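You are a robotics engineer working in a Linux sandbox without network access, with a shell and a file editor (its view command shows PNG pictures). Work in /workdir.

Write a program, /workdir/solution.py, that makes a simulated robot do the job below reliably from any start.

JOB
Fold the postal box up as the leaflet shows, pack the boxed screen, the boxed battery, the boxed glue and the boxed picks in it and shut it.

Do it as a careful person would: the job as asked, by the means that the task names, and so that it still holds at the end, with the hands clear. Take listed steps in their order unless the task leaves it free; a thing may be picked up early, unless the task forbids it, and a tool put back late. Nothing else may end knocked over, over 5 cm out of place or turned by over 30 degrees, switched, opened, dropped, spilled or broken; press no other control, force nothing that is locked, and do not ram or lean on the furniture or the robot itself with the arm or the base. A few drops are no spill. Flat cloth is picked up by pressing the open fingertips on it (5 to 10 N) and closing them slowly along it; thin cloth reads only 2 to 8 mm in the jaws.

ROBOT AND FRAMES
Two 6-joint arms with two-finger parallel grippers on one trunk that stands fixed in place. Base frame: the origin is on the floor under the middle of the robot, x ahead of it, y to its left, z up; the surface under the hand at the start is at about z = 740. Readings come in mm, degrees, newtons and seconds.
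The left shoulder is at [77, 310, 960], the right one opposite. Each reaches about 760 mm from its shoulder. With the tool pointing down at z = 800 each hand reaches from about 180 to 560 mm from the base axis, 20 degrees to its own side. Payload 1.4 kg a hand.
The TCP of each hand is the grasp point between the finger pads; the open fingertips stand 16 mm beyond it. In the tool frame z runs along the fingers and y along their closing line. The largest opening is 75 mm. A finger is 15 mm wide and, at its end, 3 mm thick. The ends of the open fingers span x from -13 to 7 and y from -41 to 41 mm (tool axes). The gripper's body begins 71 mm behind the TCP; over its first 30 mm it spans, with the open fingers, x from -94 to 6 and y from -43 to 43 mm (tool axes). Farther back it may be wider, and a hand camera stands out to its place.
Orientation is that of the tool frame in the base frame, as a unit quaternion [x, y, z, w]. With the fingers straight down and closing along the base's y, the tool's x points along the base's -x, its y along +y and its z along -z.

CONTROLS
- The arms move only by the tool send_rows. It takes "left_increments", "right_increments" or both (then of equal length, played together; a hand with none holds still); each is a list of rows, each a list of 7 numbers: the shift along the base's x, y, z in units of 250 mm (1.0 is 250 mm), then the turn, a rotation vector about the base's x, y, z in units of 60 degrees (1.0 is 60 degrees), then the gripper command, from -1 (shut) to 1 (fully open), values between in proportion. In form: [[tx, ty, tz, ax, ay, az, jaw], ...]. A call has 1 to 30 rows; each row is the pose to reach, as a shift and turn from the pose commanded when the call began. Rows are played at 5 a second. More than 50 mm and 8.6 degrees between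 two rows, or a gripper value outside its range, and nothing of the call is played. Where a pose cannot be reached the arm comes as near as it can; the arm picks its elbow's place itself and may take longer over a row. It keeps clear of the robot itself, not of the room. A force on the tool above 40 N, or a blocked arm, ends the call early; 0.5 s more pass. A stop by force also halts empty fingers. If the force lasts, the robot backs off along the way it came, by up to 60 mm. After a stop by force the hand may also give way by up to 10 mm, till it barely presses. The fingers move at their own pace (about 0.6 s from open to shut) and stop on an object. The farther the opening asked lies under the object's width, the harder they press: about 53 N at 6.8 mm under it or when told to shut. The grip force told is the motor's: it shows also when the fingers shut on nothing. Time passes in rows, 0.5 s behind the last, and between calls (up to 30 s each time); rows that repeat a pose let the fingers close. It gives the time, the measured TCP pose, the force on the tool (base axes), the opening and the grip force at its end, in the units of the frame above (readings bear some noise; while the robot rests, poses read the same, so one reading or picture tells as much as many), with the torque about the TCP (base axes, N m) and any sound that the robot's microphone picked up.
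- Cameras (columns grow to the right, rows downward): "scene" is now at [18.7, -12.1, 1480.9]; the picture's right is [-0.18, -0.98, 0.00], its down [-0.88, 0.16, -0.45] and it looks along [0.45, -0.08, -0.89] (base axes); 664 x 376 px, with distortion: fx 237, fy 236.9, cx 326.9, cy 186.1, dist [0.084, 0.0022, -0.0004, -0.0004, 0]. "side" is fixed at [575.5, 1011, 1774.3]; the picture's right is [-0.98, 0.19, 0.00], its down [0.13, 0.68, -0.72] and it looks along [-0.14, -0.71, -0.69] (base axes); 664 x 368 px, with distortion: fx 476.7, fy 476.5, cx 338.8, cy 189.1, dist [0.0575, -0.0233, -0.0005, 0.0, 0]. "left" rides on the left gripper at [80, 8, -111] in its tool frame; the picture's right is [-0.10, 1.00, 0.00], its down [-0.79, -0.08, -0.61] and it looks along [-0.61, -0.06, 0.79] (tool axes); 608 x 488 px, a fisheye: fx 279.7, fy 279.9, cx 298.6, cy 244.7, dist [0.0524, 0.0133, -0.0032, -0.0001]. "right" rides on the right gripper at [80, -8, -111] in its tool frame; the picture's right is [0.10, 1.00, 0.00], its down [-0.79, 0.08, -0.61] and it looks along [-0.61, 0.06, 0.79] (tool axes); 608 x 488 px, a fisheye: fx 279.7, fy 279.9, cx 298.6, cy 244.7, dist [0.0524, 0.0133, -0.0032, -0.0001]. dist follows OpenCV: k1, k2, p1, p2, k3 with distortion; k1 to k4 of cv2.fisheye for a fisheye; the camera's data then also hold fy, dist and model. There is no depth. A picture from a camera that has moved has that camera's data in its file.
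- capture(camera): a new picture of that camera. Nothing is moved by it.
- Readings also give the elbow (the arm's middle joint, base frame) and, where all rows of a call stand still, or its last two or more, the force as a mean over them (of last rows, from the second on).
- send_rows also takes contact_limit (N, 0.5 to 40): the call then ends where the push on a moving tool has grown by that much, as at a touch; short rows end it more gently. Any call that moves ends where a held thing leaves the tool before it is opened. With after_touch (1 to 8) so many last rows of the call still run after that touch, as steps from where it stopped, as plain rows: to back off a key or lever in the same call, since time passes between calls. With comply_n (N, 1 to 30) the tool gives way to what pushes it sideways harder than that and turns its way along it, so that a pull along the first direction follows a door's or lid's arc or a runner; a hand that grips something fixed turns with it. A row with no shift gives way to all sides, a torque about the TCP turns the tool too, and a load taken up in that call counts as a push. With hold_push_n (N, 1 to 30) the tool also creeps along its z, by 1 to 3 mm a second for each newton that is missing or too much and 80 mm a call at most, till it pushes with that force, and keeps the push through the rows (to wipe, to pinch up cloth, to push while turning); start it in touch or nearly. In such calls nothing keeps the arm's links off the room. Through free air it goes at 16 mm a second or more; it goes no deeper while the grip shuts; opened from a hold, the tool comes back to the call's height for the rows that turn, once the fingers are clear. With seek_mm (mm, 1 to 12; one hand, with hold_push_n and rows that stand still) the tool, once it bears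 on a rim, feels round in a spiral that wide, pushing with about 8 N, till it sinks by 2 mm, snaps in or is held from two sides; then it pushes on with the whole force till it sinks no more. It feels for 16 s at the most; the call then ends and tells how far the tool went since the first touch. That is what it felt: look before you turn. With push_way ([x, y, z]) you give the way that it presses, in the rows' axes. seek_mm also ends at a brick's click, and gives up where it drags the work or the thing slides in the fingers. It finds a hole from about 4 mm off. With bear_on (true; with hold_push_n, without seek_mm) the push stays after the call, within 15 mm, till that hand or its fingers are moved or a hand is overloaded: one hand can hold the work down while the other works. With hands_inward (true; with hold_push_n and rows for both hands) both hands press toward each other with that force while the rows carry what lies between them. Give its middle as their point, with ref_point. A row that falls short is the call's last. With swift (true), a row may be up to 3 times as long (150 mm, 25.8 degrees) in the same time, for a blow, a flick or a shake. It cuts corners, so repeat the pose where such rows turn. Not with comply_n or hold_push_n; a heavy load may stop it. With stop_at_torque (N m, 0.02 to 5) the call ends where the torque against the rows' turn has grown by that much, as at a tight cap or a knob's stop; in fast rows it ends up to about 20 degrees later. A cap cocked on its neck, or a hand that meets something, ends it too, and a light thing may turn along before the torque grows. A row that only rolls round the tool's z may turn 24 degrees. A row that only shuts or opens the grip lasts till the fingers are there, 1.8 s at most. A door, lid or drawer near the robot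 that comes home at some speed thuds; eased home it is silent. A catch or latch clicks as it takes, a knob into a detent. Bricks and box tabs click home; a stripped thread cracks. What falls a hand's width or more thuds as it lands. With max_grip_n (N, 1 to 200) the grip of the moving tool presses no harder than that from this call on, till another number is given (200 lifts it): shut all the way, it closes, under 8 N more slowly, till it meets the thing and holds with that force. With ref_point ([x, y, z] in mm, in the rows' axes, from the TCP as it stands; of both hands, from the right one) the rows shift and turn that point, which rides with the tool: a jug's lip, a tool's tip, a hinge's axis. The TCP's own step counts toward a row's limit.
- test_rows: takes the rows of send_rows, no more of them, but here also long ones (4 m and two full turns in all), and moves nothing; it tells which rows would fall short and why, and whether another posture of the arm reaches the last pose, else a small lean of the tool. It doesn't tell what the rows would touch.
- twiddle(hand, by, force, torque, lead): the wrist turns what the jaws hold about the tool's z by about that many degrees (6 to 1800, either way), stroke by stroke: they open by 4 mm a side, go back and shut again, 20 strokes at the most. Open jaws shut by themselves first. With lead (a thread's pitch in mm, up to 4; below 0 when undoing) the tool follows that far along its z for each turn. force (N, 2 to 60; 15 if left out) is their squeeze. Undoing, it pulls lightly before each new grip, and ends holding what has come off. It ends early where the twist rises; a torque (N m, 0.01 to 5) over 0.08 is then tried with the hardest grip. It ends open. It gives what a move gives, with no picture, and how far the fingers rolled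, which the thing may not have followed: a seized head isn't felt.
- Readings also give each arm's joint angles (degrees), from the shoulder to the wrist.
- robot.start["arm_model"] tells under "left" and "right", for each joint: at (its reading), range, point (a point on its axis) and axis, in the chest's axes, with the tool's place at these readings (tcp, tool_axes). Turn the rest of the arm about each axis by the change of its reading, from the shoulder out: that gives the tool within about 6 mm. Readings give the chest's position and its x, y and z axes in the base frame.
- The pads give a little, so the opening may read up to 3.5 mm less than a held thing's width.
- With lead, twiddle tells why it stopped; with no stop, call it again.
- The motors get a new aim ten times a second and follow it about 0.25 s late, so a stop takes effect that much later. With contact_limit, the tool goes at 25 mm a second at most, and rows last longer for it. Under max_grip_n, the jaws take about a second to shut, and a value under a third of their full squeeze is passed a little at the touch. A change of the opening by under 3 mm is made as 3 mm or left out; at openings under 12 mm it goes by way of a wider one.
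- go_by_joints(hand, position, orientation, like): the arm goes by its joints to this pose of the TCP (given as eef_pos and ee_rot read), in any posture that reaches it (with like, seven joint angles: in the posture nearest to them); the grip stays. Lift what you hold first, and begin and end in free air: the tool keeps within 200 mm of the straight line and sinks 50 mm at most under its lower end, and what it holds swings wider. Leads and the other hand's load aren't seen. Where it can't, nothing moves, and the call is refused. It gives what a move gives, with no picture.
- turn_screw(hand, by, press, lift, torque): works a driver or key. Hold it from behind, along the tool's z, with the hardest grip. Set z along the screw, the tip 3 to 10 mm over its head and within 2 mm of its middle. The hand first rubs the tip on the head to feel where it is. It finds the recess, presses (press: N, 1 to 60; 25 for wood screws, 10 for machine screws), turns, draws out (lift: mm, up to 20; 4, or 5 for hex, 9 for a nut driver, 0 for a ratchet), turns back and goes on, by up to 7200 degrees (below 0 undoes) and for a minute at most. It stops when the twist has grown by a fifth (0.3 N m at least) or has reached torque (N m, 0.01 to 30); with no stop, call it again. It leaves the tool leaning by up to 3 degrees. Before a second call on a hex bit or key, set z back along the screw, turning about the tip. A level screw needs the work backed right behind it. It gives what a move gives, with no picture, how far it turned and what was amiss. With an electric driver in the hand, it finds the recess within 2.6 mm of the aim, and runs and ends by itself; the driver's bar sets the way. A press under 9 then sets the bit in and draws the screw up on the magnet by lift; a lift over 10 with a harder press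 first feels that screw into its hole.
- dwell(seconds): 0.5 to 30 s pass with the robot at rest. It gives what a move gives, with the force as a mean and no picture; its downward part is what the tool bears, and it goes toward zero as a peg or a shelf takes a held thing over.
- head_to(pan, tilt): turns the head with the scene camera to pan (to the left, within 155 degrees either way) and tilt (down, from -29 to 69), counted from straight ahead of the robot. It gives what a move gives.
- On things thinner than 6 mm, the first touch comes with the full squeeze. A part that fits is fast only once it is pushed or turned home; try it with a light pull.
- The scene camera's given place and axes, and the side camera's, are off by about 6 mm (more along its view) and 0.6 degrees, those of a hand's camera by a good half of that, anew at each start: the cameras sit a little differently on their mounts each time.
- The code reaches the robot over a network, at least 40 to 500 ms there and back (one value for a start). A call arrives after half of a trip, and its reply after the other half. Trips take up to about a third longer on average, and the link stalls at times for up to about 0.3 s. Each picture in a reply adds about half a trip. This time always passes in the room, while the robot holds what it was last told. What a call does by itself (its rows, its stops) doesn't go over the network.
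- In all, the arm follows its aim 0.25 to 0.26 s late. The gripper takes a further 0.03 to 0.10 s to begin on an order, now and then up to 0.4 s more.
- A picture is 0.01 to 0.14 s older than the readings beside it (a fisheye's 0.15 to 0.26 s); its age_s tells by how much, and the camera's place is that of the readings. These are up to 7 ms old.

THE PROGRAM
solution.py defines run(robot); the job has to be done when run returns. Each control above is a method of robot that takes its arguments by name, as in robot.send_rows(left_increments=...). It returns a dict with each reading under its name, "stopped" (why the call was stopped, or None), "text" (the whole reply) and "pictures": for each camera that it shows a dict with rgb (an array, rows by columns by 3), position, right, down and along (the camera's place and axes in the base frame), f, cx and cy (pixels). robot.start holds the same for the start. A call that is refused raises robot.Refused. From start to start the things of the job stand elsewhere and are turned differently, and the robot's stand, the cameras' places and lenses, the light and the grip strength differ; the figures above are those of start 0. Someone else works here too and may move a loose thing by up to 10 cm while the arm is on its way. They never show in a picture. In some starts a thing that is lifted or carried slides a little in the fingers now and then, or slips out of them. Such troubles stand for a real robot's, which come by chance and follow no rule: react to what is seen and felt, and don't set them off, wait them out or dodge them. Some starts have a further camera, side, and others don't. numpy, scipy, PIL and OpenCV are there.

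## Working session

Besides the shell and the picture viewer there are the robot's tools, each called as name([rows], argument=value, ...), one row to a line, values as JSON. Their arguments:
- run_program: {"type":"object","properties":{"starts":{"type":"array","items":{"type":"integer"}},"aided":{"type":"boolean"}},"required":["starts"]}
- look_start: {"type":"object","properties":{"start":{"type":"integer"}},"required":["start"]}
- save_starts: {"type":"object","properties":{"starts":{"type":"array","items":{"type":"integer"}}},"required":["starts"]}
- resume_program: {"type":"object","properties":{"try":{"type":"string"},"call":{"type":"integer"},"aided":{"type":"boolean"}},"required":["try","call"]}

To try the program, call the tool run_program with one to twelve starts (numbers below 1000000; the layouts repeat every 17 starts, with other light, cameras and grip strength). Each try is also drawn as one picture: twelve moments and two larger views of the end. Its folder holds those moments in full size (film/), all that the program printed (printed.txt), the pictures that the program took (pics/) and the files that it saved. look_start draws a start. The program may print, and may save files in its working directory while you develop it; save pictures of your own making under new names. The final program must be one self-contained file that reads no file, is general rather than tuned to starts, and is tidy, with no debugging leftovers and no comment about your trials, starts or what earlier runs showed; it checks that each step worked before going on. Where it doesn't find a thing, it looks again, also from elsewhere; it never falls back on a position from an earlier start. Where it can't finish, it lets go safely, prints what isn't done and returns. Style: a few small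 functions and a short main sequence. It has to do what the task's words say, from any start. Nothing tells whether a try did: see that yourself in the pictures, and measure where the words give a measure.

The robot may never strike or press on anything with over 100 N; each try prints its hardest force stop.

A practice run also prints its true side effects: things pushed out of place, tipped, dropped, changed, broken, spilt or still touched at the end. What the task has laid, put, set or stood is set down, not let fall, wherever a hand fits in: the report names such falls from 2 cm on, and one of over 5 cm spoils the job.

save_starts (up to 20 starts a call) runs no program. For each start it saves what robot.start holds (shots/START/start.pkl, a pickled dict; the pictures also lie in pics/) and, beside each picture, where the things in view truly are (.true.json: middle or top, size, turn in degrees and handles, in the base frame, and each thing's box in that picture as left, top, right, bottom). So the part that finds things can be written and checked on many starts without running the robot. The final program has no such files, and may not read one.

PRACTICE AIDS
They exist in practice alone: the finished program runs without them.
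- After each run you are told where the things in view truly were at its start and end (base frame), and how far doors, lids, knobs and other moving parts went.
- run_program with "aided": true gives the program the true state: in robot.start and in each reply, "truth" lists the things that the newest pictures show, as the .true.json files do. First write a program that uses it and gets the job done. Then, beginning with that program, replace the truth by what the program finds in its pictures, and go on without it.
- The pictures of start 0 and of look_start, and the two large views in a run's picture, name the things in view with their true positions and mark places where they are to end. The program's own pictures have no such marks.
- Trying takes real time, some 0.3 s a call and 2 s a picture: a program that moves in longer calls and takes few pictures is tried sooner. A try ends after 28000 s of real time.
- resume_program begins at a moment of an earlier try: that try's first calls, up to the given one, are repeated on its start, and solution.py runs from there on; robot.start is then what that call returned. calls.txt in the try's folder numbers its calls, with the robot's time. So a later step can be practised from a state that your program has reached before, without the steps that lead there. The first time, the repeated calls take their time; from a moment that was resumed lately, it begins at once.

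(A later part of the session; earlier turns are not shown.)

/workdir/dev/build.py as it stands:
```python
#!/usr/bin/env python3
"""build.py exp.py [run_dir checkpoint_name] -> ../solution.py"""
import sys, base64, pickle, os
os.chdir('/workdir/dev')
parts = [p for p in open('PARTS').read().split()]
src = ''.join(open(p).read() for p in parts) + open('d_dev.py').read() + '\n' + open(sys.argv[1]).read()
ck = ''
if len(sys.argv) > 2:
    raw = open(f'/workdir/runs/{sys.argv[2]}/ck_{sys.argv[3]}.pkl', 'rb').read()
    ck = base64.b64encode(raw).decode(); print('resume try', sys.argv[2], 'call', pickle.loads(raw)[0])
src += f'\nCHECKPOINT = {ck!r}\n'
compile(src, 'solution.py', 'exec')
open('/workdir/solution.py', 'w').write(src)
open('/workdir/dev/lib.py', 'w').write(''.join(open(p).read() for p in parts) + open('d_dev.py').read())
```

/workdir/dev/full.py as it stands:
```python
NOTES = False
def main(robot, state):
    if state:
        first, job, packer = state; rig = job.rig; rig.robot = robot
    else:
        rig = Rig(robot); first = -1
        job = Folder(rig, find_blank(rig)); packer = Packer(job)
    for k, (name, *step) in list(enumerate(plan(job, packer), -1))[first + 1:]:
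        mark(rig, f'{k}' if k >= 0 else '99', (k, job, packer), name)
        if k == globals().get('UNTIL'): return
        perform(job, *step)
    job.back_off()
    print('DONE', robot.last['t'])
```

resume_program(try="086_start91", call=463, aided=true)

```text
start 91: the program ran to its end; ended at 1327 s after 23 calls; force stops 0; side effects: none; picture: runs/093_start91/film.png
truly, at the start (base frame, mm): postal box middle [397.0, -106.0, 741.0], turned 23.0 degrees; boxed screen middle [341.0, 384.0, 749.0], turned -171.0 degrees; postal box inside top [396.0, -105.0, 743.0], turned 23.0 degrees; boxed battery middle [573.0, 420.0, 749.0], turned 26.0 degrees; boxed glue middle [325.0, -366.0, 750.0], turned 112.0 degrees; boxed picks middle [583.0, -312.0, 748.0], turned -54.0 degrees; postal box left front ear middle [324.0, -255.0, 741.0], turned to -0.0 degrees (shut 90.0, open 0.0); postal box left side middle [281.0, -156.0, 741.0], turned to 0.0 degrees (shut 90.0, open 0.0); postal box front wall middle [439.0, -203.0, 741.0], turned to -0.0 degrees (shut 90.0, open 0.0); postal box wall top middle [450.0, -228.0, 741.0], turned to -0.0 degrees (shut 90.0, open 0.0); postal box inner wall middle [460.0, -253.0, 741.0], turned to -0.0 degrees (shut 90.0, open 0.0); postal box left back ear middle [240.0, -60.0, 741.0], turned to 0.0 degrees (shut 90.0, open 0.0); postal box back wall middle [355.0, -9.0, 741.0], turned to -0.0 degrees (shut 90.0, open 0.0); postal box right front ear middle [555.0, -155.0, 741.0], turned to -0.0 degrees (shut 90.0, open 0.0); postal box right side middle [512.0, -56.0, 741.0], turned to 0.0 degrees (shut 90.0, open 0.0); postal box right back ear middle [470.0, 40.0, 741.0], turned to 0.0 degrees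 (shut 90.0, open 0.0)
truly, at the end (base frame, mm): postal box middle [391.0, -51.0, 741.0], turned 0.0 degrees; postal box inside top [391.0, -49.0, 743.0], turned 0.0 degrees; postal box left front ear middle [318.0, -129.0, 766.0], turned to 89.6 degrees (shut 90.0, open 0.0); postal box wall top middle [391.0, -130.0, 789.0], turned to 94.0 degrees (shut 90.0, open 0.0); postal box front wall middle [391.0, -133.0, 766.0], turned to 89.4 degrees (shut 90.0, open 0.0); postal box inner wall middle [391.0, -126.0, 765.0], turned to 85.1 degrees (shut 90.0, open 0.0); postal box lid flap middle [391.0, -121.0, 763.0], turned to 84.7 degrees (shut 90.0, open 0.0)
truly, parts that move: postal box left front ear turns from 90 (shut) to 0 (open) degrees: -0 at the start, -0 to 89.6 on the way, 89.6 at the end; postal box left side turns from 90 (shut) to 0 (open) degrees: 0 at the start, 0 to 90 on the way, 90 at the end; postal box front wall turns from 90 (shut) to 0 (open) degrees: -0 at the start, -0 to 89.4 on the way, 89.4 at the end; postal box wall top turns from 90 (shut) to 0 (open) degrees: -0 at the start, -0 to 94 on the way, 94 at the end; postal box inner wall turns from 90 (shut) to 0 (open) degrees: -0 at the start, -0 to 85.1 on the way, 85.1 at the end; postal box left back ear turns from 90 (shut) to 0 (open) degrees: 0 at the start, 0 to 90.1 on the way, 89.4 at the end; postal box back wall turns from 90 (shut) to 0 (open) degrees: -0 at the start, -0 to 90.5 on the way, 87.5 at the end; postal box right front ear turns from 90 (shut) to 0 (open) degrees: -0 at the start, -0 to -0 on the way, -0 at the end
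```

```bash
cd /workdir/dev && W=260 ./lg
```

```text
093_start91
hidden? [np.float64(9.8), inf, inf, inf]
[450] look r [385.2 -46.5] 0.8 q0.88 | 391,-49,741 0 t0 | back 84/86 lid 83/80 flap 85/89 NBE 80/89
[451] look r [384.8 -46.6] 0.7 q0.86 | 391,-49,741 0 t0 | NBE 79/89
[455] tucked: tip [-21.1 -73.8  41.5] F [ 0.2 -5.2 -0.6] w 36.1 g 0 | 391,-47,741 0 t0 | top 94 flap 90 front 89 inner 85 back 87 lid 88 NBE 89 NW 88 NS 90 FW 88 FS 90
[456] rear: tip [-21.2  51.1  44.9] F [-0.5  6.7  3.6] w 74.9 g 1 | 391,-47,741 0 t0 | top 94 flap 90 front 89 inner 85 back 87 lid 88 NFE 90 NBE 89 NW 88 NS 90 FW 88 FS 90
hidden? [np.float64(7.4), inf, inf, inf]
[463] look r [386.4 -48.6] 0.3 q0.77 | 391,-51,741 0 t0 | back 85/88 lid 94/95 flap 85/85 NBE 78/89
[464] look r [386.2 -48.5] 0.4 q0.80 | 391,-51,741 0 t0 | NBE 77/89
DONE
```

```bash
cd /workdir/dev && python3 build.py full.py && python3 dry.py 0 2>&1 | tail -3; mkdir -p old/c17 && cp p_*.py old/c17/
```

```text
    raise self._value
TypeError: one.<locals>.<lambda>() takes 2 positional arguments but 3 were given
```

run_program(starts=[80,85,86,87,88,89,92,93,94,95,97,98], aided=true)

```text
start 80: the program ran to its end; ended at 1270 s after 480 calls; force stops 0; side effects: none; picture: runs/094_start80/film.png
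truly, at the start (base frame, mm): postal box middle [336.0, -44.0, 741.0], turned 9.0 degrees; boxed screen middle [345.0, 428.0, 749.0], turned -141.0 degrees; postal box inside top [335.0, -42.0, 743.0], turned 9.0 degrees; boxed battery middle [476.0, 326.0, 749.0], turned -171.0 degrees; boxed glue middle [322.0, -499.0, 750.0], turned -29.0 degrees; boxed picks middle [293.0, -303.0, 748.0], turned -59.0 degrees; postal box inner wall middle [361.0, -202.0, 741.0], turned to -0.0 degrees (shut 90.0, open 0.0); postal box wall top middle [357.0, -175.0, 741.0], turned to -0.0 degrees (shut 90.0, open 0.0); postal box front wall middle [353.0, -148.0, 741.0], turned to -0.0 degrees (shut 90.0, open 0.0); postal box left front ear middle [229.0, -170.0, 741.0], turned to -0.0 degrees (shut 90.0, open 0.0); postal box right front ear middle [477.0, -130.0, 741.0], turned to -0.0 degrees (shut 90.0, open 0.0); postal box left side middle [211.0, -64.0, 741.0], turned to 0.0 degrees (shut 90.0, open 0.0); postal box lid flap middle [287.0, 254.0, 741.0], turned to 0.0 degrees (shut 90.0, open 0.0); postal box right side middle [460.0, -24.0, 741.0], turned to 0.0 degrees (shut 90.0, open 0.0); postal box back wall middle [319.0, 61.0, 741.0], turned to -0.0 degrees (shut 90.0, open 0.0); postal box left back ear middle [195.0, 40.0, 741.0], turned to 0.0 degrees (shut 90.0, open 0.0)
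truly, at the end (base frame, mm): postal box middle [388.0, -28.0, 741.0], turned 1.0 degrees; boxed screen middle [403.0, 8.0, 752.0], turned -89.0 degrees; postal box inside top [388.0, -27.0, 743.0], turned 1.0 degrees; boxed battery middle [434.0, -55.0, 752.0], turned 91.0 degrees; boxed glue middle [319.0, -35.0, 753.0], turned -179.0 degrees; boxed picks middle [362.0, -60.0, 751.0], turned 1.0 degrees; postal box left front ear middle [317.0, -108.0, 766.0], turned to 89.6 degrees (shut 90.0, open 0.0); postal box wall top middle [390.0, -107.0, 789.0], turned to 94.1 degrees (shut 90.0, open 0.0)
truly, parts that move: postal box inner wall turns from 90 (shut) to 0 (open) degrees: -0 at the start, -0.1 to 110 on the way, 85.1 at the end; postal box wall top turns from 90 (shut) to 0 (open) degrees: -0 at the start, -0 to 97.6 on the way, 94.1 at the end; postal box front wall turns from 90 (shut) to 0 (open) degrees: -0 at the start, -0.3 to 90.5 on the way, 89.4 at the end; postal box left front ear turns from 90 (shut) to 0 (open) degrees: -0 at the start, -78.9 to 161.8 on the way, 89.6 at the end; postal box right front ear turns from 90 (shut) to 0 (open) degrees: -0 at the start, -78.9 to 162.5 on the way, 89.6 at the end; postal box left side turns from 90 (shut) to 0 (open) degrees: 0 at the start, 0 to 161.9 on the way, 90 at the end; postal box lid flap turns from 90 (shut) to 0 (open) degrees: 0 at the start, -0.1 to 111.4 on the way, 84.7 at the end; postal box right side turns from 90 (shut) to 0 (open) degrees: 0 at the start, 0 to 161.5 on the way, 89.9 at the end

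start 85: the program ran to its end; ended at 1236 s after 453 calls; force stops 0; side effects: none; picture: runs/094_start85/film.png
truly, at the start (base frame, mm): postal box middle [357.0, -19.0, 741.0], turned 159.0 degrees; boxed screen middle [412.0, 383.0, 749.0], turned 175.0 degrees; postal box inside top [356.0, -21.0, 743.0], turned 159.0 degrees; boxed battery middle [551.0, 289.0, 749.0], turned 83.0 degrees; boxed glue middle [295.0, -407.0, 750.0], turned -146.0 degrees; boxed picks middle [566.0, -443.0, 748.0], turned -77.0 degrees; postal box inner wall middle [413.0, 131.0, 741.0], turned to -0.0 degrees (shut 90.0, open 0.0); postal box wall top middle [404.0, 105.0, 741.0], turned to -0.0 degrees (shut 90.0, open 0.0); postal box front wall middle [394.0, 80.0, 741.0], turned to -0.0 degrees (shut 90.0, open 0.0); postal box right front ear middle [277.0, 126.0, 741.0], turned to -0.0 degrees (shut 90.0, open 0.0); postal box right side middle [239.0, 25.0, 741.0], turned to 0.0 degrees (shut 90.0, open 0.0); postal box left front ear middle [512.0, 37.0, 741.0], turned to -0.0 degrees (shut 90.0, open 0.0); postal box back wall middle [320.0, -118.0, 741.0], turned to -0.0 degrees (shut 90.0, open 0.0); postal box lid middle [284.0, -212.0, 741.0], turned to -0.0 degrees (shut 90.0, open 0.0); postal box right lid wing middle [175.0, -175.0, 741.0], turned to 0.0 degrees (shut 90.0, open 0.0); postal box right back ear middle [203.0, -74.0, 741.0], turned to 0.0 degrees (shut 90.0, open 0.0)
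truly, at the end (base frame, mm): postal box middle [383.0, 24.0, 741.0], turned -179.0 degrees; postal box inside top [383.0, 22.0, 743.0], turned -179.0 degrees; boxed battery middle [429.0, 52.0, 752.0], turned 91.0 degrees; boxed glue middle [314.0, 21.0, 753.0], turned 1.0 degrees; boxed picks middle [357.0, 52.0, 751.0], turned 1.0 degrees; postal box wall top middle [382.0, 103.0, 789.0], turned to 94.1 degrees (shut 90.0, open 0.0)
truly, parts that move: postal box inner wall turns from 90 (shut) to 0 (open) degrees: -0 at the start, -0.1 to 110.2 on the way, 85.1 at the end; postal box wall top turns from 90 (shut) to 0 (open) degrees: -0 at the start, -0 to 97.8 on the way, 94.1 at the end; postal box front wall turns from 90 (shut) to 0 (open) degrees: -0 at the start, -0.1 to 90.5 on the way, 89.4 at the end; postal box right front ear turns from 90 (shut) to 0 (open) degrees: -0 at the start, -78.9 to 162.1 on the way, 89.6 at the end; postal box right side turns from 90 (shut) to 0 (open) degrees: 0 at the start, 0 to 161.8 on the way, 89.9 at the end; postal box left front ear turns from 90 (shut) to 0 (open) degrees: -0 at the start, -78.9 to 160.6 on the way, 89.6 at the end; postal box back wall turns from 90 (shut) to 0 (open) degrees: -0 at the start, -0.3 to 90.5 on the way, 87.5 at the end; postal box lid turns from 90 (shut) to 0 (open) degrees: -0 at the start, -0.8 to 95 on the way, 95 at the end

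start 86: the program ran to its end; ended at 1072 s after 372 calls; force stops 3, the hardest at 44 N; side effects: none; picture: runs/094_start86/film.png
truly, at the start (base frame, mm): postal box middle [433.0, 34.0, 741.0], turned 155.0 degrees; boxed screen middle [429.0, 342.0, 749.0], turned -173.0 degrees; postal box inside top [433.0, 32.0, 743.0], turned 155.0 degrees; boxed battery middle [588.0, 369.0, 749.0], turned -173.0 degrees; boxed glue middle [526.0, -457.0, 750.0], turned 7.0 degrees; boxed picks middle [300.0, -359.0, 748.0], turned -13.0 degrees; postal box right side middle [319.0, 87.0, 741.0], turned to 0.0 degrees (shut 90.0, open 0.0); postal box right front ear middle [365.0, 184.0, 741.0], turned to -0.0 degrees (shut 90.0, open 0.0); postal box right lid wing middle [240.0, -107.0, 741.0], turned to 0.0 degrees (shut 90.0, open 0.0); postal box right back ear middle [275.0, -9.0, 741.0], turned to 0.0 degrees (shut 90.0, open 0.0); postal box lid middle [346.0, -153.0, 741.0], turned to 0.0 degrees (shut 90.0, open 0.0); postal box front wall middle [478.0, 130.0, 741.0], turned to -0.0 degrees (shut 90.0, open 0.0); postal box wall top middle [490.0, 155.0, 741.0], turned to -0.0 degrees (shut 90.0, open 0.0); postal box back wall middle [389.0, -62.0, 741.0], turned to -0.0 degrees (shut 90.0, open 0.0); postal box inner wall middle [501.0, 179.0, 741.0], turned to 0.0 degrees (shut 90.0, open 0.0); postal box lid flap middle [306.0, -240.0, 741.0], turned to 0.0 degrees (shut 90.0, open 0.0)
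truly, at the end (base frame, mm): postal box middle [386.0, 28.0, 742.0], turned 180.0 degrees; boxed screen middle [365.0, 357.0, 749.0], turned -91.0 degrees; postal box inside top [386.0, 27.0, 743.0], turned 180.0 degrees; boxed battery middle [588.0, 369.0, 749.0], turned -173.0 degrees; boxed glue middle [526.0, -457.0, 750.0], turned 7.0 degrees; boxed picks middle [325.0, -439.0, 748.0], turned 89.0 degrees; postal box inner wall middle [387.0, 137.0, 795.0], turned to 28.6 degrees (shut 90.0, open 0.0); postal box lid flap middle [385.0, -274.0, 742.0], turned to 0.1 degrees (shut 90.0, open 0.0); postal box wall top middle [387.0, 150.0, 772.0], turned to 58.7 degrees (shut 90.0, open 0.0); postal box right front ear middle [314.0, 109.0, 765.0], turned to 86.5 degrees (shut 90.0, open 0.0); postal box lid middle [385.0, -178.0, 741.0], turned to 0.0 degrees (shut 90.0, open 0.0); postal box front wall middle [387.0, 130.0, 755.0], turned to 34.0 degrees (shut 90.0, open 0.0); postal box left front ear middle [459.0, 108.0, 765.0], turned to 86.5 degrees (shut 90.0, open 0.0); postal box right side middle [285.0, 29.0, 766.0], turned to 90.5 degrees (shut 90.0, open 0.0); postal box left side middle [487.0, 28.0, 766.0], turned to 90.5 degrees (shut 90.0, open 0.0); postal box right lid wing middle [270.0, -181.0, 742.0], turned to 0.1 degrees (shut 90.0, open 0.0)
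truly, parts that move: postal box right side turns from 90 (shut) to 0 (open) degrees: 0 at the start, 0 to 161.8 on the way, 90.5 at the end; postal box right front ear turns from 90 (shut) to 0 (open) degrees: -0 at the start, -78.9 to 162.2 on the way, 86.5 at the end; postal box right lid wing turns from 90 (shut) to 0 (open) degrees: 0 at the start, 0 to 0.1 on the way, 0.1 at the end; postal box right back ear turns from 90 (shut) to 0 (open) degrees: 0 at the start, -78.9 to 161.9 on the way, 86.1 at the end; postal box lid turns from 90 (shut) to 0 (open) degrees: 0 at the start, 0 to 1.6 on the way, 0 at the end; postal box front wall turns from 90 (shut) to 0 (open) degrees: -0 at the start, -0.1 to 90.1 on the way, 34 at the end; postal box wall top turns from 90 (shut) to 0 (open) degrees: -0 at the start, -0 to 97.3 on the way, 58.7 at the end; postal box back wall turns from 90 (shut) to 0 (open) degrees: -0 at the start, -0.8 to 0.4 on the way, -0 at the end

start 87: the program ran to its end; ended at 1361 s after 470 calls; force stops 0; side effects: none; picture: runs/094_start87/film.png
truly, at the start (base frame, mm): postal box middle [372.0, 58.0, 741.0], turned -169.0 degrees; boxed screen middle [305.0, 399.0, 749.0], turned 44.0 degrees; postal box inside top [373.0, 56.0, 743.0], turned -169.0 degrees; boxed battery middle [478.0, 397.0, 749.0], turned 138.0 degrees; boxed glue middle [504.0, -370.0, 750.0], turned 60.0 degrees; boxed picks middle [299.0, -331.0, 748.0], turned 87.0 degrees; postal box right back ear middle [269.0, -69.0, 741.0], turned to 0.0 degrees (shut 90.0, open 0.0); postal box right side middle [249.0, 34.0, 741.0], turned to 0.0 degrees (shut 90.0, open 0.0); postal box right lid wing middle [298.0, -170.0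, 741.0], turned to 0.0 degrees (shut 90.0, open 0.0); postal box back wall middle [392.0, -46.0, 741.0], turned to -0.0 degrees (shut 90.0, open 0.0); postal box lid middle [411.0, -145.0, 741.0], turned to 0.0 degrees (shut 90.0, open 0.0); postal box front wall middle [352.0, 162.0, 741.0], turned to -0.0 degrees (shut 90.0, open 0.0); postal box wall top middle [347.0, 188.0, 741.0], turned to -0.0 degrees (shut 90.0, open 0.0); postal box right front ear middle [229.0, 140.0, 741.0], turned to -0.0 degrees (shut 90.0, open 0.0); postal box inner wall middle [342.0, 215.0, 741.0], turned to 0.0 degrees (shut 90.0, open 0.0); postal box left front ear middle [475.0, 187.0, 741.0], turned to -0.0 degrees (shut 90.0, open 0.0)
truly, at the end (base frame, mm): postal box middle [393.0, 28.0, 741.0], turned 179.0 degrees; boxed screen middle [408.0, -8.0, 752.0], turned 89.0 degrees; postal box inside top [393.0, 26.0, 743.0], turned 179.0 degrees; boxed battery middle [440.0, 56.0, 752.0], turned 90.0 degrees; boxed glue middle [324.0, 30.0, 753.0], turned 180.0 degrees; boxed picks middle [368.0, 57.0, 751.0], turned 179.0 degrees; postal box right front ear middle [321.0, 107.0, 766.0], turned to 89.6 degrees (shut 90.0, open 0.0); postal box wall top middle [393.0, 107.0, 789.0], turned to 93.9 degrees (shut 90.0, open 0.0)
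truly, parts that move: postal box right back ear turns from 90 (shut) to 0 (open) degrees: 0 at the start, -78.9 to 162.3 on the way, 89.4 at the end; postal box right side turns from 90 (shut) to 0 (open) degrees: 0 at the start, 0 to 161.7 on the way, 89.9 at the end; postal box right lid wing turns from 90 (shut) to 0 (open) degrees: 0 at the start, 0 to 169.7 on the way, 89.3 at the end; postal box back wall turns from 90 (shut) to 0 (open) degrees: -0 at the start, -0.3 to 90.5 on the way, 87.5 at the end; postal box lid turns from 90 (shut) to 0 (open) degrees: 0 at the start, -0.8 to 94.9 on the way, 94.9 at the end; postal box front wall turns from 90 (shut) to 0 (open) degrees: -0 at the start, -0.1 to 90.6 on the way, 89.4 at the end; postal box wall top turns from 90 (shut) to 0 (open) degrees: -0 at the start, -0 to 97.3 on the way, 93.9 at the end; postal box right front ear turns from 90 (shut) to 0 (open) degrees: -0 at the start, -78.9 to 162.7 on the way, 89.6 at the end

start 88: the program ran to its end; ended at 1396 s after 511 calls; force stops 0; side effects: none; picture: runs/094_start88/film.png
truly, at the start (base frame, mm): postal box middle [392.0, 3.0, 741.0], turned -178.0 degrees; boxed screen middle [368.0, 476.0, 749.0], turned -108.0 degrees; postal box inside top [392.0, 1.0, 743.0], turned -178.0 degrees; boxed battery middle [463.0, 255.0, 749.0], turned -101.0 degrees; boxed glue middle [468.0, -470.0, 750.0], turned 94.0 degrees; boxed picks middle [319.0, -384.0, 748.0], turned 47.0 degrees; postal box right back ear middle [270.0, -106.0, 741.0], turned to 0.0 degrees (shut 90.0, open 0.0); postal box back wall middle [395.0, -103.0, 741.0], turned to -0.0 degrees (shut 90.0, open 0.0); postal box right lid wing middle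 [283.0, -210.0, 741.0], turned to 0.0 degrees (shut 90.0, open 0.0); postal box right side middle [266.0, -1.0, 741.0], turned to 0.0 degrees (shut 90.0, open 0.0); postal box lid middle [399.0, -203.0, 741.0], turned to 0.0 degrees (shut 90.0, open 0.0); postal box lid flap middle [402.0, -299.0, 741.0], turned to 0.0 degrees (shut 90.0, open 0.0); postal box left back ear middle [521.0, -98.0, 741.0], turned to 0.0 degrees (shut 90.0, open 0.0); postal box left lid wing middle [514.0, -202.0, 741.0], turned to 0.0 degrees (shut 90.0, open 0.0); postal box right front ear middle [262.0, 106.0, 741.0], turned to -0.0 degrees (shut 90.0, open 0.0); postal box front wall middle [388.0, 109.0, 741.0], turned to -0.0 degrees (shut 90.0, open 0.0)
truly, at the end (base frame, mm): postal box middle [400.0, 31.0, 741.0], turned 179.0 degrees; boxed screen middle [419.0, -6.0, 752.0], turned -92.0 degrees; postal box inside top [400.0, 29.0, 743.0], turned 179.0 degrees; boxed battery middle [448.0, 59.0, 752.0], turned -92.0 degrees; boxed glue middle [331.0, 33.0, 753.0], turned 179.0 degrees; boxed picks middle [375.0, 61.0, 751.0], turned 178.0 degrees; postal box right front ear middle [330.0, 111.0, 766.0], turned to 89.6 degrees (shut 90.0, open 0.0); postal box wall top middle [402.0, 109.0, 789.0], turned to 94.1 degrees (shut 90.0, open 0.0); postal box front wall middle [402.0, 112.0, 766.0], turned to 89.4 degrees (shut 90.0, open 0.0)
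truly, parts that move: postal box right back ear turns from 90 (shut) to 0 (open) degrees: 0 at the start, -78.9 to 162.5 on the way, 89.4 at the end; postal box back wall turns from 90 (shut) to 0 (open) degrees: -0 at the start, -1.3 to 90.5 on the way, 87.5 at the end; postal box right lid wing turns from 90 (shut) to 0 (open) degrees: 0 at the start, 0 to 169.8 on the way, 88.9 at the end; postal box right side turns from 90 (shut) to 0 (open) degrees: 0 at the start, 0 to 161.7 on the way, 89.9 at the end; postal box lid turns from 90 (shut) to 0 (open) degrees: 0 at the start, -1.6 to 95 on the way, 94.9 at the end; postal box lid flap turns from 90 (shut) to 0 (open) degrees: 0 at the start, 0 to 118.5 on the way, 84.7 at the end; postal box left back ear turns from 90 (shut) to 0 (open) degrees: 0 at the start, -78.8 to 156.6 on the way, 89.4 at the end; postal box left lid wing turns from 90 (shut) to 0 (open) degrees: 0 at the start, 0 to 168.4 on the way, 88.6 at the end

start 89: the program ran to its end; ended at 1420 s after 443 calls; force stops 0; side effects: none; picture: runs/094_start89/film.png
truly, at the start (base frame, mm): postal box middle [442.0, 70.0, 741.0], turned 1.0 degrees; boxed screen middle [383.0, 589.0, 749.0], turned -129.0 degrees; postal box inside top [442.0, 72.0, 743.0], turned 1.0 degrees; boxed battery middle [559.0, 423.0, 749.0], turned 71.0 degrees; boxed glue middle [348.0, -207.0, 750.0], turned 172.0 degrees; boxed picks middle [528.0, -240.0, 748.0], turned -135.0 degrees; postal box left front ear middle [319.0, -40.0, 741.0], turned to -0.0 degrees (shut 90.0, open 0.0); postal box left lid wing middle [322.0, 277.0, 741.0], turned to 0.0 degrees (shut 90.0, open 0.0); postal box left back ear middle [314.0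, 172.0, 741.0], turned to 0.0 degrees (shut 90.0, open 0.0); postal box wall top middle [445.0, -63.0, 741.0], turned to -0.0 degrees (shut 90.0, open 0.0); postal box inner wall middle [446.0, -90.0, 741.0], turned to 0.0 degrees (shut 90.0, open 0.0); postal box front wall middle [445.0, -36.0, 741.0], turned to -0.0 degrees (shut 90.0, open 0.0); postal box left side middle [317.0, 67.0, 741.0], turned to 0.0 degrees (shut 90.0, open 0.0); postal box lid middle [438.0, 276.0, 741.0], turned to 0.0 degrees (shut 90.0, open 0.0); postal box back wall middle [440.0, 176.0, 741.0], turned to -0.0 degrees (shut 90.0, open 0.0); postal box lid flap middle [435.0, 372.0, 741.0], turned to 0.0 degrees (shut 90.0, open 0.0)
truly, at the end (base frame, mm): postal box middle [385.0, -29.0, 741.0], turned -1.0 degrees; boxed screen middle [401.0, 7.0, 752.0], turned 88.0 degrees; postal box inside top [386.0, -28.0, 743.0], turned -1.0 degrees; boxed battery middle [428.0, -57.0, 752.0], turned 88.0 degrees; boxed glue middle [314.0, -30.0, 753.0], turned 179.0 degrees; boxed picks middle [358.0, -57.0, 751.0], turned -2.0 degrees; postal box left front ear middle [311.0, -106.0, 766.0], turned to 89.6 degrees (shut 90.0, open 0.0); postal box wall top middle [384.0, -108.0, 789.0], turned to 94.1 degrees (shut 90.0, open 0.0)
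truly, parts that move: postal box left front ear turns from 90 (shut) to 0 (open) degrees: -0 at the start, -78.9 to 162.3 on the way, 89.6 at the end; postal box left lid wing turns from 90 (shut) to 0 (open) degrees: 0 at the start, 0 to 167.9 on the way, 89.4 at the end; postal box left back ear turns from 90 (shut) to 0 (open) degrees: 0 at the start, -78.9 to 162.6 on the way, 89.4 at the end; postal box wall top turns from 90 (shut) to 0 (open) degrees: -0 at the start, -0 to 97.5 on the way, 94.1 at the end; postal box inner wall turns from 90 (shut) to 0 (open) degrees: 0 at the start, 0 to 110 on the way, 85.1 at the end; postal box front wall turns from 90 (shut) to 0 (open) degrees: -0 at the start, -0.1 to 90.5 on the way, 89.4 at the end; postal box left side turns from 90 (shut) to 0 (open) degrees: 0 at the start, 0 to 161.8 on the way, 89.9 at the end; postal box lid turns from 90 (shut) to 0 (open) degrees: 0 at the start, -0.8 to 94.9 on the way, 94.9 at the end

start 92: the program ran to its end; ended at 1261 s after 450 calls; force stops 0; side effects: none; picture: runs/094_start92/film.png
truly, at the start (base frame, mm): postal box middle [439.0, 46.0, 741.0], turned -12.0 degrees; boxed screen middle [311.0, 444.0, 749.0], turned 41.0 degrees; postal box inside top [440.0, 48.0, 743.0], turned -12.0 degrees; boxed battery middle [504.0, 445.0, 749.0], turned 22.0 degrees; boxed glue middle [333.0, -360.0, 750.0], turned -1.0 degrees; boxed picks middle [406.0, -428.0, 748.0], turned -60.0 degrees; postal box left front ear middle [294.0, -34.0, 741.0], turned to -0.0 degrees (shut 90.0, open 0.0); postal box left back ear middle [338.0, 175.0, 741.0], turned to 0.0 degrees (shut 90.0, open 0.0); postal box inner wall middle [407.0, -111.0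, 741.0], turned to 0.0 degrees (shut 90.0, open 0.0); postal box wall top middle [412.0, -84.0, 741.0], turned to -0.0 degrees (shut 90.0, open 0.0); postal box left side middle [316.0, 72.0, 741.0], turned to 0.0 degrees (shut 90.0, open 0.0); postal box front wall middle [418.0, -58.0, 741.0], turned to -0.0 degrees (shut 90.0, open 0.0); postal box left lid wing middle [369.0, 274.0, 741.0], turned to 0.0 degrees (shut 90.0, open 0.0); postal box back wall middle [461.0, 149.0, 741.0], turned to -0.0 degrees (shut 90.0, open 0.0); postal box lid middle [481.0, 248.0, 741.0], turned to 0.0 degrees (shut 90.0, open 0.0); postal box right front ear middle [540.0, -85.0, 741.0], turned to -0.0 degrees (shut 90.0, open 0.0)
truly, at the end (base frame, mm): postal box middle [380.0, -38.0, 741.0], turned -2.0 degrees; boxed screen middle [398.0, -1.0, 752.0], turned 88.0 degrees; postal box inside top [380.0, -36.0, 743.0], turned -2.0 degrees; boxed battery middle [427.0, -68.0, 752.0], turned 88.0 degrees; boxed glue middle [311.0, -39.0, 753.0], turned 178.0 degrees; boxed picks middle [354.0, -68.0, 751.0], turned -2.0 degrees; postal box wall top middle [378.0, -117.0, 789.0], turned to 94.5 degrees (shut 90.0, open 0.0); postal box left front ear middle [306.0, -114.0, 766.0], turned to 89.6 degrees (shut 90.0, open 0.0); postal box front wall middle [378.0, -120.0, 766.0], turned to 89.4 degrees (shut 90.0, open 0.0); postal box inner wall middle [378.0, -113.0, 765.0], turned to 84.6 degrees (shut 90.0, open 0.0)
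truly, parts that move: postal box left front ear turns from 90 (shut) to 0 (open) degrees: -0 at the start, -78.9 to 162.5 on the way, 89.6 at the end; postal box left back ear turns from 90 (shut) to 0 (open) degrees: 0 at the start, -78.9 to 162 on the way, 89.4 at the end; postal box inner wall turns from 90 (shut) to 0 (open) degrees: 0 at the start, -0.1 to 108.2 on the way, 84.6 at the end; postal box wall top turns from 90 (shut) to 0 (open) degrees: -0 at the start, -0 to 97.5 on the way, 94.5 at the end; postal box left side turns from 90 (shut) to 0 (open) degrees: 0 at the start, 0 to 161.8 on the way, 89.9 at the end; postal box front wall turns from 90 (shut) to 0 (open) degrees: -0 at the start, -0.3 to 90.5 on the way, 89.4 at the end; postal box left lid wing turns from 90 (shut) to 0 (open) degrees: 0 at the start, 0 to 168.7 on the way, 88.4 at the end; postal box back wall turns from 90 (shut) to 0 (open) degrees: -0 at the start, -0.3 to 90.5 on the way, 87.5 at the end

start 93: the program ran to its end; ended at 1291 s after 486 calls; force stops 0; side effects: none; picture: runs/094_start93/film.png
truly, at the start (base frame, mm): postal box middle [386.0, 2.0, 741.0], turned -158.0 degrees; boxed screen middle [303.0, 285.0, 749.0], turned 141.0 degrees; postal box inside top [387.0, 1.0, 743.0], turned -158.0 degrees; boxed battery middle [633.0, 222.0, 749.0], turned 81.0 degrees; boxed glue middle [445.0, -384.0, 750.0], turned 85.0 degrees; boxed picks middle [565.0, -393.0, 748.0], turned -169.0 degrees; postal box right back ear middle [309.0, -142.0, 741.0], turned to 0.0 degrees (shut 90.0, open 0.0); postal box front wall middle [346.0, 100.0, 741.0], turned to -0.0 degrees (shut 90.0, open 0.0); postal box wall top middle [336.0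, 126.0, 741.0], turned to -0.0 degrees (shut 90.0, open 0.0); postal box inner wall middle [326.0, 150.0, 741.0], turned to 0.0 degrees (shut 90.0, open 0.0); postal box right side middle [270.0, -45.0, 741.0], turned to 0.0 degrees (shut 90.0, open 0.0); postal box right front ear middle [229.0, 55.0, 741.0], turned to -0.0 degrees (shut 90.0, open 0.0); postal box right lid wing middle [358.0, -235.0, 741.0], turned to 0.0 degrees (shut 90.0, open 0.0); postal box back wall middle [426.0, -96.0, 741.0], turned to -0.0 degrees (shut 90.0, open 0.0); postal box left front ear middle [462.0, 149.0, 741.0], turned to -0.0 degrees (shut 90.0, open 0.0); postal box lid middle [464.0, -189.0, 741.0], turned to 0.0 degrees (shut 90.0, open 0.0)
truly, at the end (base frame, mm): postal box middle [391.0, 29.0, 741.0], turned -179.0 degrees; boxed screen middle [409.0, -7.0, 752.0], turned 90.0 degrees; postal box inside top [391.0, 27.0, 743.0], turned -179.0 degrees; boxed battery middle [437.0, 61.0, 752.0], turned 90.0 degrees; boxed glue middle [322.0, 30.0, 753.0], turned -179.0 degrees; boxed picks middle [366.0, 57.0, 751.0], turned -180.0 degrees; postal box wall top middle [390.0, 107.0, 789.0], turned to 94.1 degrees (shut 90.0, open 0.0); postal box right front ear middle [318.0, 106.0, 766.0], turned to 89.6 degrees (shut 90.0, open 0.0); postal box front wall middle [390.0, 111.0, 766.0], turned to 89.4 degrees (shut 90.0, open 0.0)
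truly, parts that move: postal box right back ear turns from 90 (shut) to 0 (open) degrees: 0 at the start, -78.9 to 162.2 on the way, 89.4 at the end; postal box front wall turns from 90 (shut) to 0 (open) degrees: -0 at the start, -0.1 to 90.5 on the way, 89.4 at the end; postal box wall top turns from 90 (shut) to 0 (open) degrees: -0 at the start, -0 to 97.5 on the way, 94.1 at the end; postal box inner wall turns from 90 (shut) to 0 (open) degrees: 0 at the start, -0.1 to 110.5 on the way, 85.2 at the end; postal box right side turns from 90 (shut) to 0 (open) degrees: 0 at the start, 0 to 161.6 on the way, 89.9 at the end; postal box right front ear turns from 90 (shut) to 0 (open) degrees: -0 at the start, -78.9 to 162.8 on the way, 89.6 at the end; postal box right lid wing turns from 90 (shut) to 0 (open) degrees: 0 at the start, 0 to 172 on the way, 88.8 at the end; postal box back wall turns from 90 (shut) to 0 (open) degrees: -0 at the start, -0.8 to 90.5 on the way, 87.5 at the end

start 94: the program ran to its end; ended at 1564 s after 538 calls; force stops 0; side effects: none; picture: runs/094_start94/film.png
truly, at the start (base frame, mm): postal box middle [461.0, 23.0, 741.0], turned -1.0 degrees; boxed screen middle [655.0, 452.0, 749.0], turned -89.0 degrees; postal box inside top [461.0, 24.0, 743.0], turned -1.0 degrees; boxed battery middle [692.0, 341.0, 749.0], turned 148.0 degrees; boxed glue middle [408.0, -342.0, 750.0], turned -176.0 degrees; boxed picks middle [537.0, -264.0, 748.0], turned 23.0 degrees; postal box left front ear middle [335.0, -84.0, 741.0], turned to -0.0 degrees (shut 90.0, open 0.0); postal box inner wall middle [460.0, -137.0, 741.0], turned to -0.0 degrees (shut 90.0, open 0.0); postal box wall top middle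 [460.0, -111.0, 741.0], turned to -0.0 degrees (shut 90.0, open 0.0); postal box left side middle [335.0, 24.0, 741.0], turned to 0.0 degrees (shut 90.0, open 0.0); postal box front wall middle [460.0, -83.0, 741.0], turned to -0.0 degrees (shut 90.0, open 0.0); postal box lid flap middle [464.0, 325.0, 741.0], turned to 0.0 degrees (shut 90.0, open 0.0); postal box left back ear middle [337.0, 129.0, 741.0], turned to 0.0 degrees (shut 90.0, open 0.0); postal box right front ear middle [586.0, -86.0, 741.0], turned to -0.0 degrees (shut 90.0, open 0.0); postal box left lid wing middle [348.0, 233.0, 741.0], turned to 0.0 degrees (shut 90.0, open 0.0); postal box back wall middle [462.0, 128.0, 741.0], turned to -0.0 degrees (shut 90.0, open 0.0)
truly, at the end (base frame, mm): postal box middle [389.0, -26.0, 741.0], turned 1.0 degrees; boxed screen middle [404.0, 12.0, 752.0], turned -89.0 degrees; postal box inside top [389.0, -24.0, 743.0], turned 1.0 degrees; boxed battery middle [435.0, -53.0, 752.0], turned 91.0 degrees; boxed glue middle [321.0, -31.0, 753.0], turned 1.0 degrees; boxed picks middle [364.0, -58.0, 751.0], turned 1.0 degrees; postal box left front ear middle [319.0, -105.0, 766.0], turned to 89.6 degrees (shut 90.0, open 0.0); postal box wall top middle [391.0, -104.0, 789.0], turned to 94.0 degrees (shut 90.0, open 0.0)
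truly, parts that move: postal box left front ear turns from 90 (shut) to 0 (open) degrees: -0 at the start, -78.9 to 162.6 on the way, 89.6 at the end; postal box inner wall turns from 90 (shut) to 0 (open) degrees: -0 at the start, -0.1 to 110.5 on the way, 85.1 at the end; postal box wall top turns from 90 (shut) to 0 (open) degrees: -0 at the start, -0 to 97.5 on the way, 94 at the end; postal box left side turns from 90 (shut) to 0 (open) degrees: 0 at the start, 0 to 161.8 on the way, 90 at the end; postal box front wall turns from 90 (shut) to 0 (open) degrees: -0 at the start, -0.1 to 90.5 on the way, 89.4 at the end; postal box lid flap turns from 90 (shut) to 0 (open) degrees: 0 at the start, 0 to 109.1 on the way, 84.7 at the end; postal box left back ear turns from 90 (shut) to 0 (open) degrees: 0 at the start, -78.9 to 162 on the way, 89.4 at the end; postal box right front ear turns from 90 (shut) to 0 (open) degrees: -0 at the start, -78.7 to 160.3 on the way, 89.6 at the end

start 95: the program ran to its end; ended at 1376 s after 531 calls; force stops 0; side effects: none; picture: runs/094_start95/film.png
truly, at the start (base frame, mm): postal box middle [482.0, 70.0, 741.0], turned 164.0 degrees; boxed screen middle [529.0, 331.0, 749.0], turned 86.0 degrees; postal box inside top [481.0, 69.0, 743.0], turned 164.0 degrees; boxed battery middle [707.0, 414.0, 749.0], turned 81.0 degrees; boxed glue middle [364.0, -331.0, 750.0], turned -26.0 degrees; boxed picks middle [590.0, -307.0, 748.0], turned -106.0 degrees; postal box lid flap middle [401.0, -221.0, 741.0], turned to 0.0 degrees (shut 90.0, open 0.0); postal box right front ear middle [390.0, 208.0, 741.0], turned to -0.0 degrees (shut 90.0, open 0.0); postal box lid middle [426.0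, -128.0, 741.0], turned to 0.0 degrees (shut 90.0, open 0.0); postal box left lid wing middle [537.0, -162.0, 741.0], turned to 0.0 degrees (shut 90.0, open 0.0); postal box inner wall middle [525.0, 225.0, 741.0], turned to 0.0 degrees (shut 90.0, open 0.0)
truly, at the end (base frame, mm): postal box middle [391.0, 25.0, 741.0], turned 180.0 degrees; boxed screen middle [409.0, -12.0, 752.0], turned 89.0 degrees; postal box inside top [391.0, 23.0, 743.0], turned 180.0 degrees; boxed battery middle [438.0, 54.0, 752.0], turned 90.0 degrees; boxed glue middle [321.0, 27.0, 753.0], turned 0.0 degrees; boxed picks middle [364.0, 55.0, 751.0], turned -1.0 degrees; postal box right front ear middle [319.0, 104.0, 766.0], turned to 89.6 degrees (shut 90.0, open 0.0); postal box wall top middle [391.0, 104.0, 789.0], turned to 94.1 degrees (shut 90.0, open 0.0)
truly, parts that move: postal box lid flap turns from 90 (shut) to 0 (open) degrees: 0 at the start, 0 to 106.3 on the way, 84.6 at the end; postal box right front ear turns from 90 (shut) to 0 (open) degrees: -0 at the start, -78.9 to 162.5 on the way, 89.6 at the end; postal box lid turns from 90 (shut) to 0 (open) degrees: 0 at the start, -1.7 to 95 on the way, 95 at the end; postal box left lid wing turns from 90 (shut) to 0 (open) degrees: 0 at the start, 0 to 165.4 on the way, 87.8 at the end; postal box inner wall turns from 90 (shut) to 0 (open) degrees: 0 at the start, -0.1 to 110.2 on the way, 85.1 at the end; postal box right side turns from 90 (shut) to 0 (open) degrees: 0 at the start, 0 to 161.8 on the way, 89.9 at the end; postal box front wall turns from 90 (shut) to 0 (open) degrees: -0 at the start, -0.1 to 90.6 on the way, 89.4 at the end; postal box wall top turns from 90 (shut) to 0 (open) degrees: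 -0 at the start, -0 to 97.6 on the way, 94.1 at the end

start 97: the program ran to its end; ended at 1251 s after 468 calls; force stops 0; side effects: none; picture: runs/094_start97/film.png
truly, at the start (base frame, mm): postal box middle [336.0, -44.0, 741.0], turned 9.0 degrees; boxed screen middle [345.0, 428.0, 749.0], turned -141.0 degrees; postal box inside top [335.0, -42.0, 743.0], turned 9.0 degrees; boxed battery middle [476.0, 326.0, 749.0], turned -171.0 degrees; boxed glue middle [322.0, -499.0, 750.0], turned -29.0 degrees; boxed picks middle [293.0, -303.0, 748.0], turned -59.0 degrees; postal box back wall middle [319.0, 61.0, 741.0], turned to -0.0 degrees (shut 90.0, open 0.0); postal box lid middle [302.0, 160.0, 741.0], turned to 0.0 degrees (shut 90.0, open 0.0); postal box right back ear middle [442.0, 80.0, 741.0], turned to 0.0 degrees (shut 90.0, open 0.0); postal box left back ear middle [195.0, 40.0, 741.0], turned to 0.0 degrees (shut 90.0, open 0.0); postal box right lid wing middle [416.0, 181.0, 741.0], turned to 0.0 degrees (shut 90.0, open 0.0); postal box front wall middle [353.0, -148.0, 741.0], turned to -0.0 degrees (shut 90.0, open 0.0); postal box wall top middle [357.0, -175.0, 741.0], turned to -0.0 degrees (shut 90.0, open 0.0); postal box left lid wing middle [188.0, 144.0, 741.0], turned to 0.0 degrees (shut 90.0, open 0.0); postal box left front ear middle [229.0, -170.0, 741.0], turned to -0.0 degrees (shut 90.0, open 0.0); postal box inner wall middle [361.0, -202.0, 741.0], turned to -0.0 degrees (shut 90.0, open 0.0)
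truly, at the end (base frame, mm): postal box middle [382.0, -36.0, 741.0], turned 0.0 degrees; boxed screen middle [398.0, 1.0, 752.0], turned -91.0 degrees; postal box inside top [382.0, -35.0, 743.0], turned 0.0 degrees; boxed battery middle [425.0, -65.0, 752.0], turned 90.0 degrees; boxed glue middle [311.0, -40.0, 753.0], turned 180.0 degrees; boxed picks middle [354.0, -66.0, 751.0], turned -1.0 degrees; postal box left front ear middle [309.0, -115.0, 766.0], turned to 89.6 degrees (shut 90.0, open 0.0); postal box wall top middle [381.0, -115.0, 789.0], turned to 94.0 degrees (shut 90.0, open 0.0); postal box front wall middle [381.0, -118.0, 766.0], turned to 89.4 degrees (shut 90.0, open 0.0)
truly, parts that move: postal box back wall turns from 90 (shut) to 0 (open) degrees: -0 at the start, -0.4 to 90.5 on the way, 87.5 at the end; postal box lid turns from 90 (shut) to 0 (open) degrees: 0 at the start, -0.8 to 95 on the way, 94.9 at the end; postal box right back ear turns from 90 (shut) to 0 (open) degrees: 0 at the start, -78.9 to 158.9 on the way, 89.4 at the end; postal box left back ear turns from 90 (shut) to 0 (open) degrees: 0 at the start, -78.9 to 162.2 on the way, 89.4 at the end; postal box right lid wing turns from 90 (shut) to 0 (open) degrees: 0 at the start, 0 to 166.6 on the way, 88.3 at the end; postal box front wall turns from 90 (shut) to 0 (open) degrees: -0 at the start, -0.2 to 90.5 on the way, 89.4 at the end; postal box wall top turns from 90 (shut) to 0 (open) degrees: -0 at the start, -0 to 97.5 on the way, 94 at the end; postal box left lid wing turns from 90 (shut) to 0 (open) degrees: 0 at the start, 0 to 168.8 on the way, 87.8 at the end

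start 98: the program ran to its end; ended at 1346 s after 502 calls; force stops 0; side effects: none; picture: runs/094_start98/film.png
truly, at the start (base frame, mm): postal box middle [371.0, -100.0, 741.0], turned -4.0 degrees; boxed screen middle [508.0, 310.0, 749.0], turned 66.0 degrees; postal box inside top [371.0, -98.0, 743.0], turned -4.0 degrees; boxed battery middle [505.0, 430.0, 749.0], turned -153.0 degrees; boxed glue middle [364.0, -390.0, 750.0], turned -23.0 degrees; boxed picks middle [544.0, -405.0, 748.0], turned -1.0 degrees; postal box inner wall middle [360.0, -259.0, 741.0], turned to -0.0 degrees (shut 90.0, open 0.0); postal box wall top middle [362.0, -233.0, 741.0], turned to -0.0 degrees (shut 90.0, open 0.0); postal box front wall middle [364.0, -205.0, 741.0], turned to -0.0 degrees (shut 90.0, open 0.0); postal box right front ear middle [489.0, -215.0, 741.0], turned to -0.0 degrees (shut 90.0, open 0.0); postal box left front ear middle [239.0, -199.0, 741.0], turned to -0.0 degrees (shut 90.0, open 0.0); postal box right side middle [496.0, -108.0, 741.0], turned to 0.0 degrees (shut 90.0, open 0.0); postal box left side middle [246.0, -91.0, 741.0], turned to 0.0 degrees (shut 90.0, open 0.0); postal box back wall middle [378.0, 6.0, 741.0], turned to -0.0 degrees (shut 90.0, open 0.0); postal box right back ear middle [503.0, -3.0, 741.0], turned to 0.0 degrees (shut 90.0, open 0.0); postal box left back ear middle [253.0, 14.0, 741.0], turned to 0.0 degrees (shut 90.0, open 0.0)
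truly, at the end (base frame, mm): postal box middle [387.0, -33.0, 741.0], turned 0.0 degrees; boxed screen middle [404.0, 4.0, 752.0], turned 90.0 degrees; postal box inside top [387.0, -31.0, 743.0], turned 0.0 degrees; boxed battery middle [433.0, -61.0, 752.0], turned -90.0 degrees; boxed glue middle [318.0, -36.0, 753.0], turned 1.0 degrees; boxed picks middle [362.0, -65.0, 751.0], turned 1.0 degrees; postal box left front ear middle [315.0, -111.0, 766.0], turned to 89.6 degrees (shut 90.0, open 0.0); postal box wall top middle [387.0, -111.0, 789.0], turned to 94.2 degrees (shut 90.0, open 0.0); postal box front wall middle [387.0, -115.0, 766.0], turned to 89.4 degrees (shut 90.0, open 0.0)
truly, parts that move: postal box inner wall turns from 90 (shut) to 0 (open) degrees: -0 at the start, -0.2 to 110.4 on the way, 85 at the end; postal box wall top turns from 90 (shut) to 0 (open) degrees: -0 at the start, -0 to 98.1 on the way, 94.2 at the end; postal box front wall turns from 90 (shut) to 0 (open) degrees: -0 at the start, -0.1 to 90.6 on the way, 89.4 at the end; postal box right front ear turns from 90 (shut) to 0 (open) degrees: -0 at the start, -78.9 to 157.6 on the way, 89.6 at the end; postal box left front ear turns from 90 (shut) to 0 (open) degrees: -0 at the start, -78.9 to 162.6 on the way, 89.6 at the end; postal box right side turns from 90 (shut) to 0 (open) degrees: 0 at the start, 0 to 161.2 on the way, 89.8 at the end; postal box left side turns from 90 (shut) to 0 (open) degrees: 0 at the start, 0 to 161.8 on the way, 89.9 at the end; postal box back wall turns from 90 (shut) to 0 (open) degrees: -0 at the start, -0.3 to 90.5 on the way, 87.5 at the end
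```

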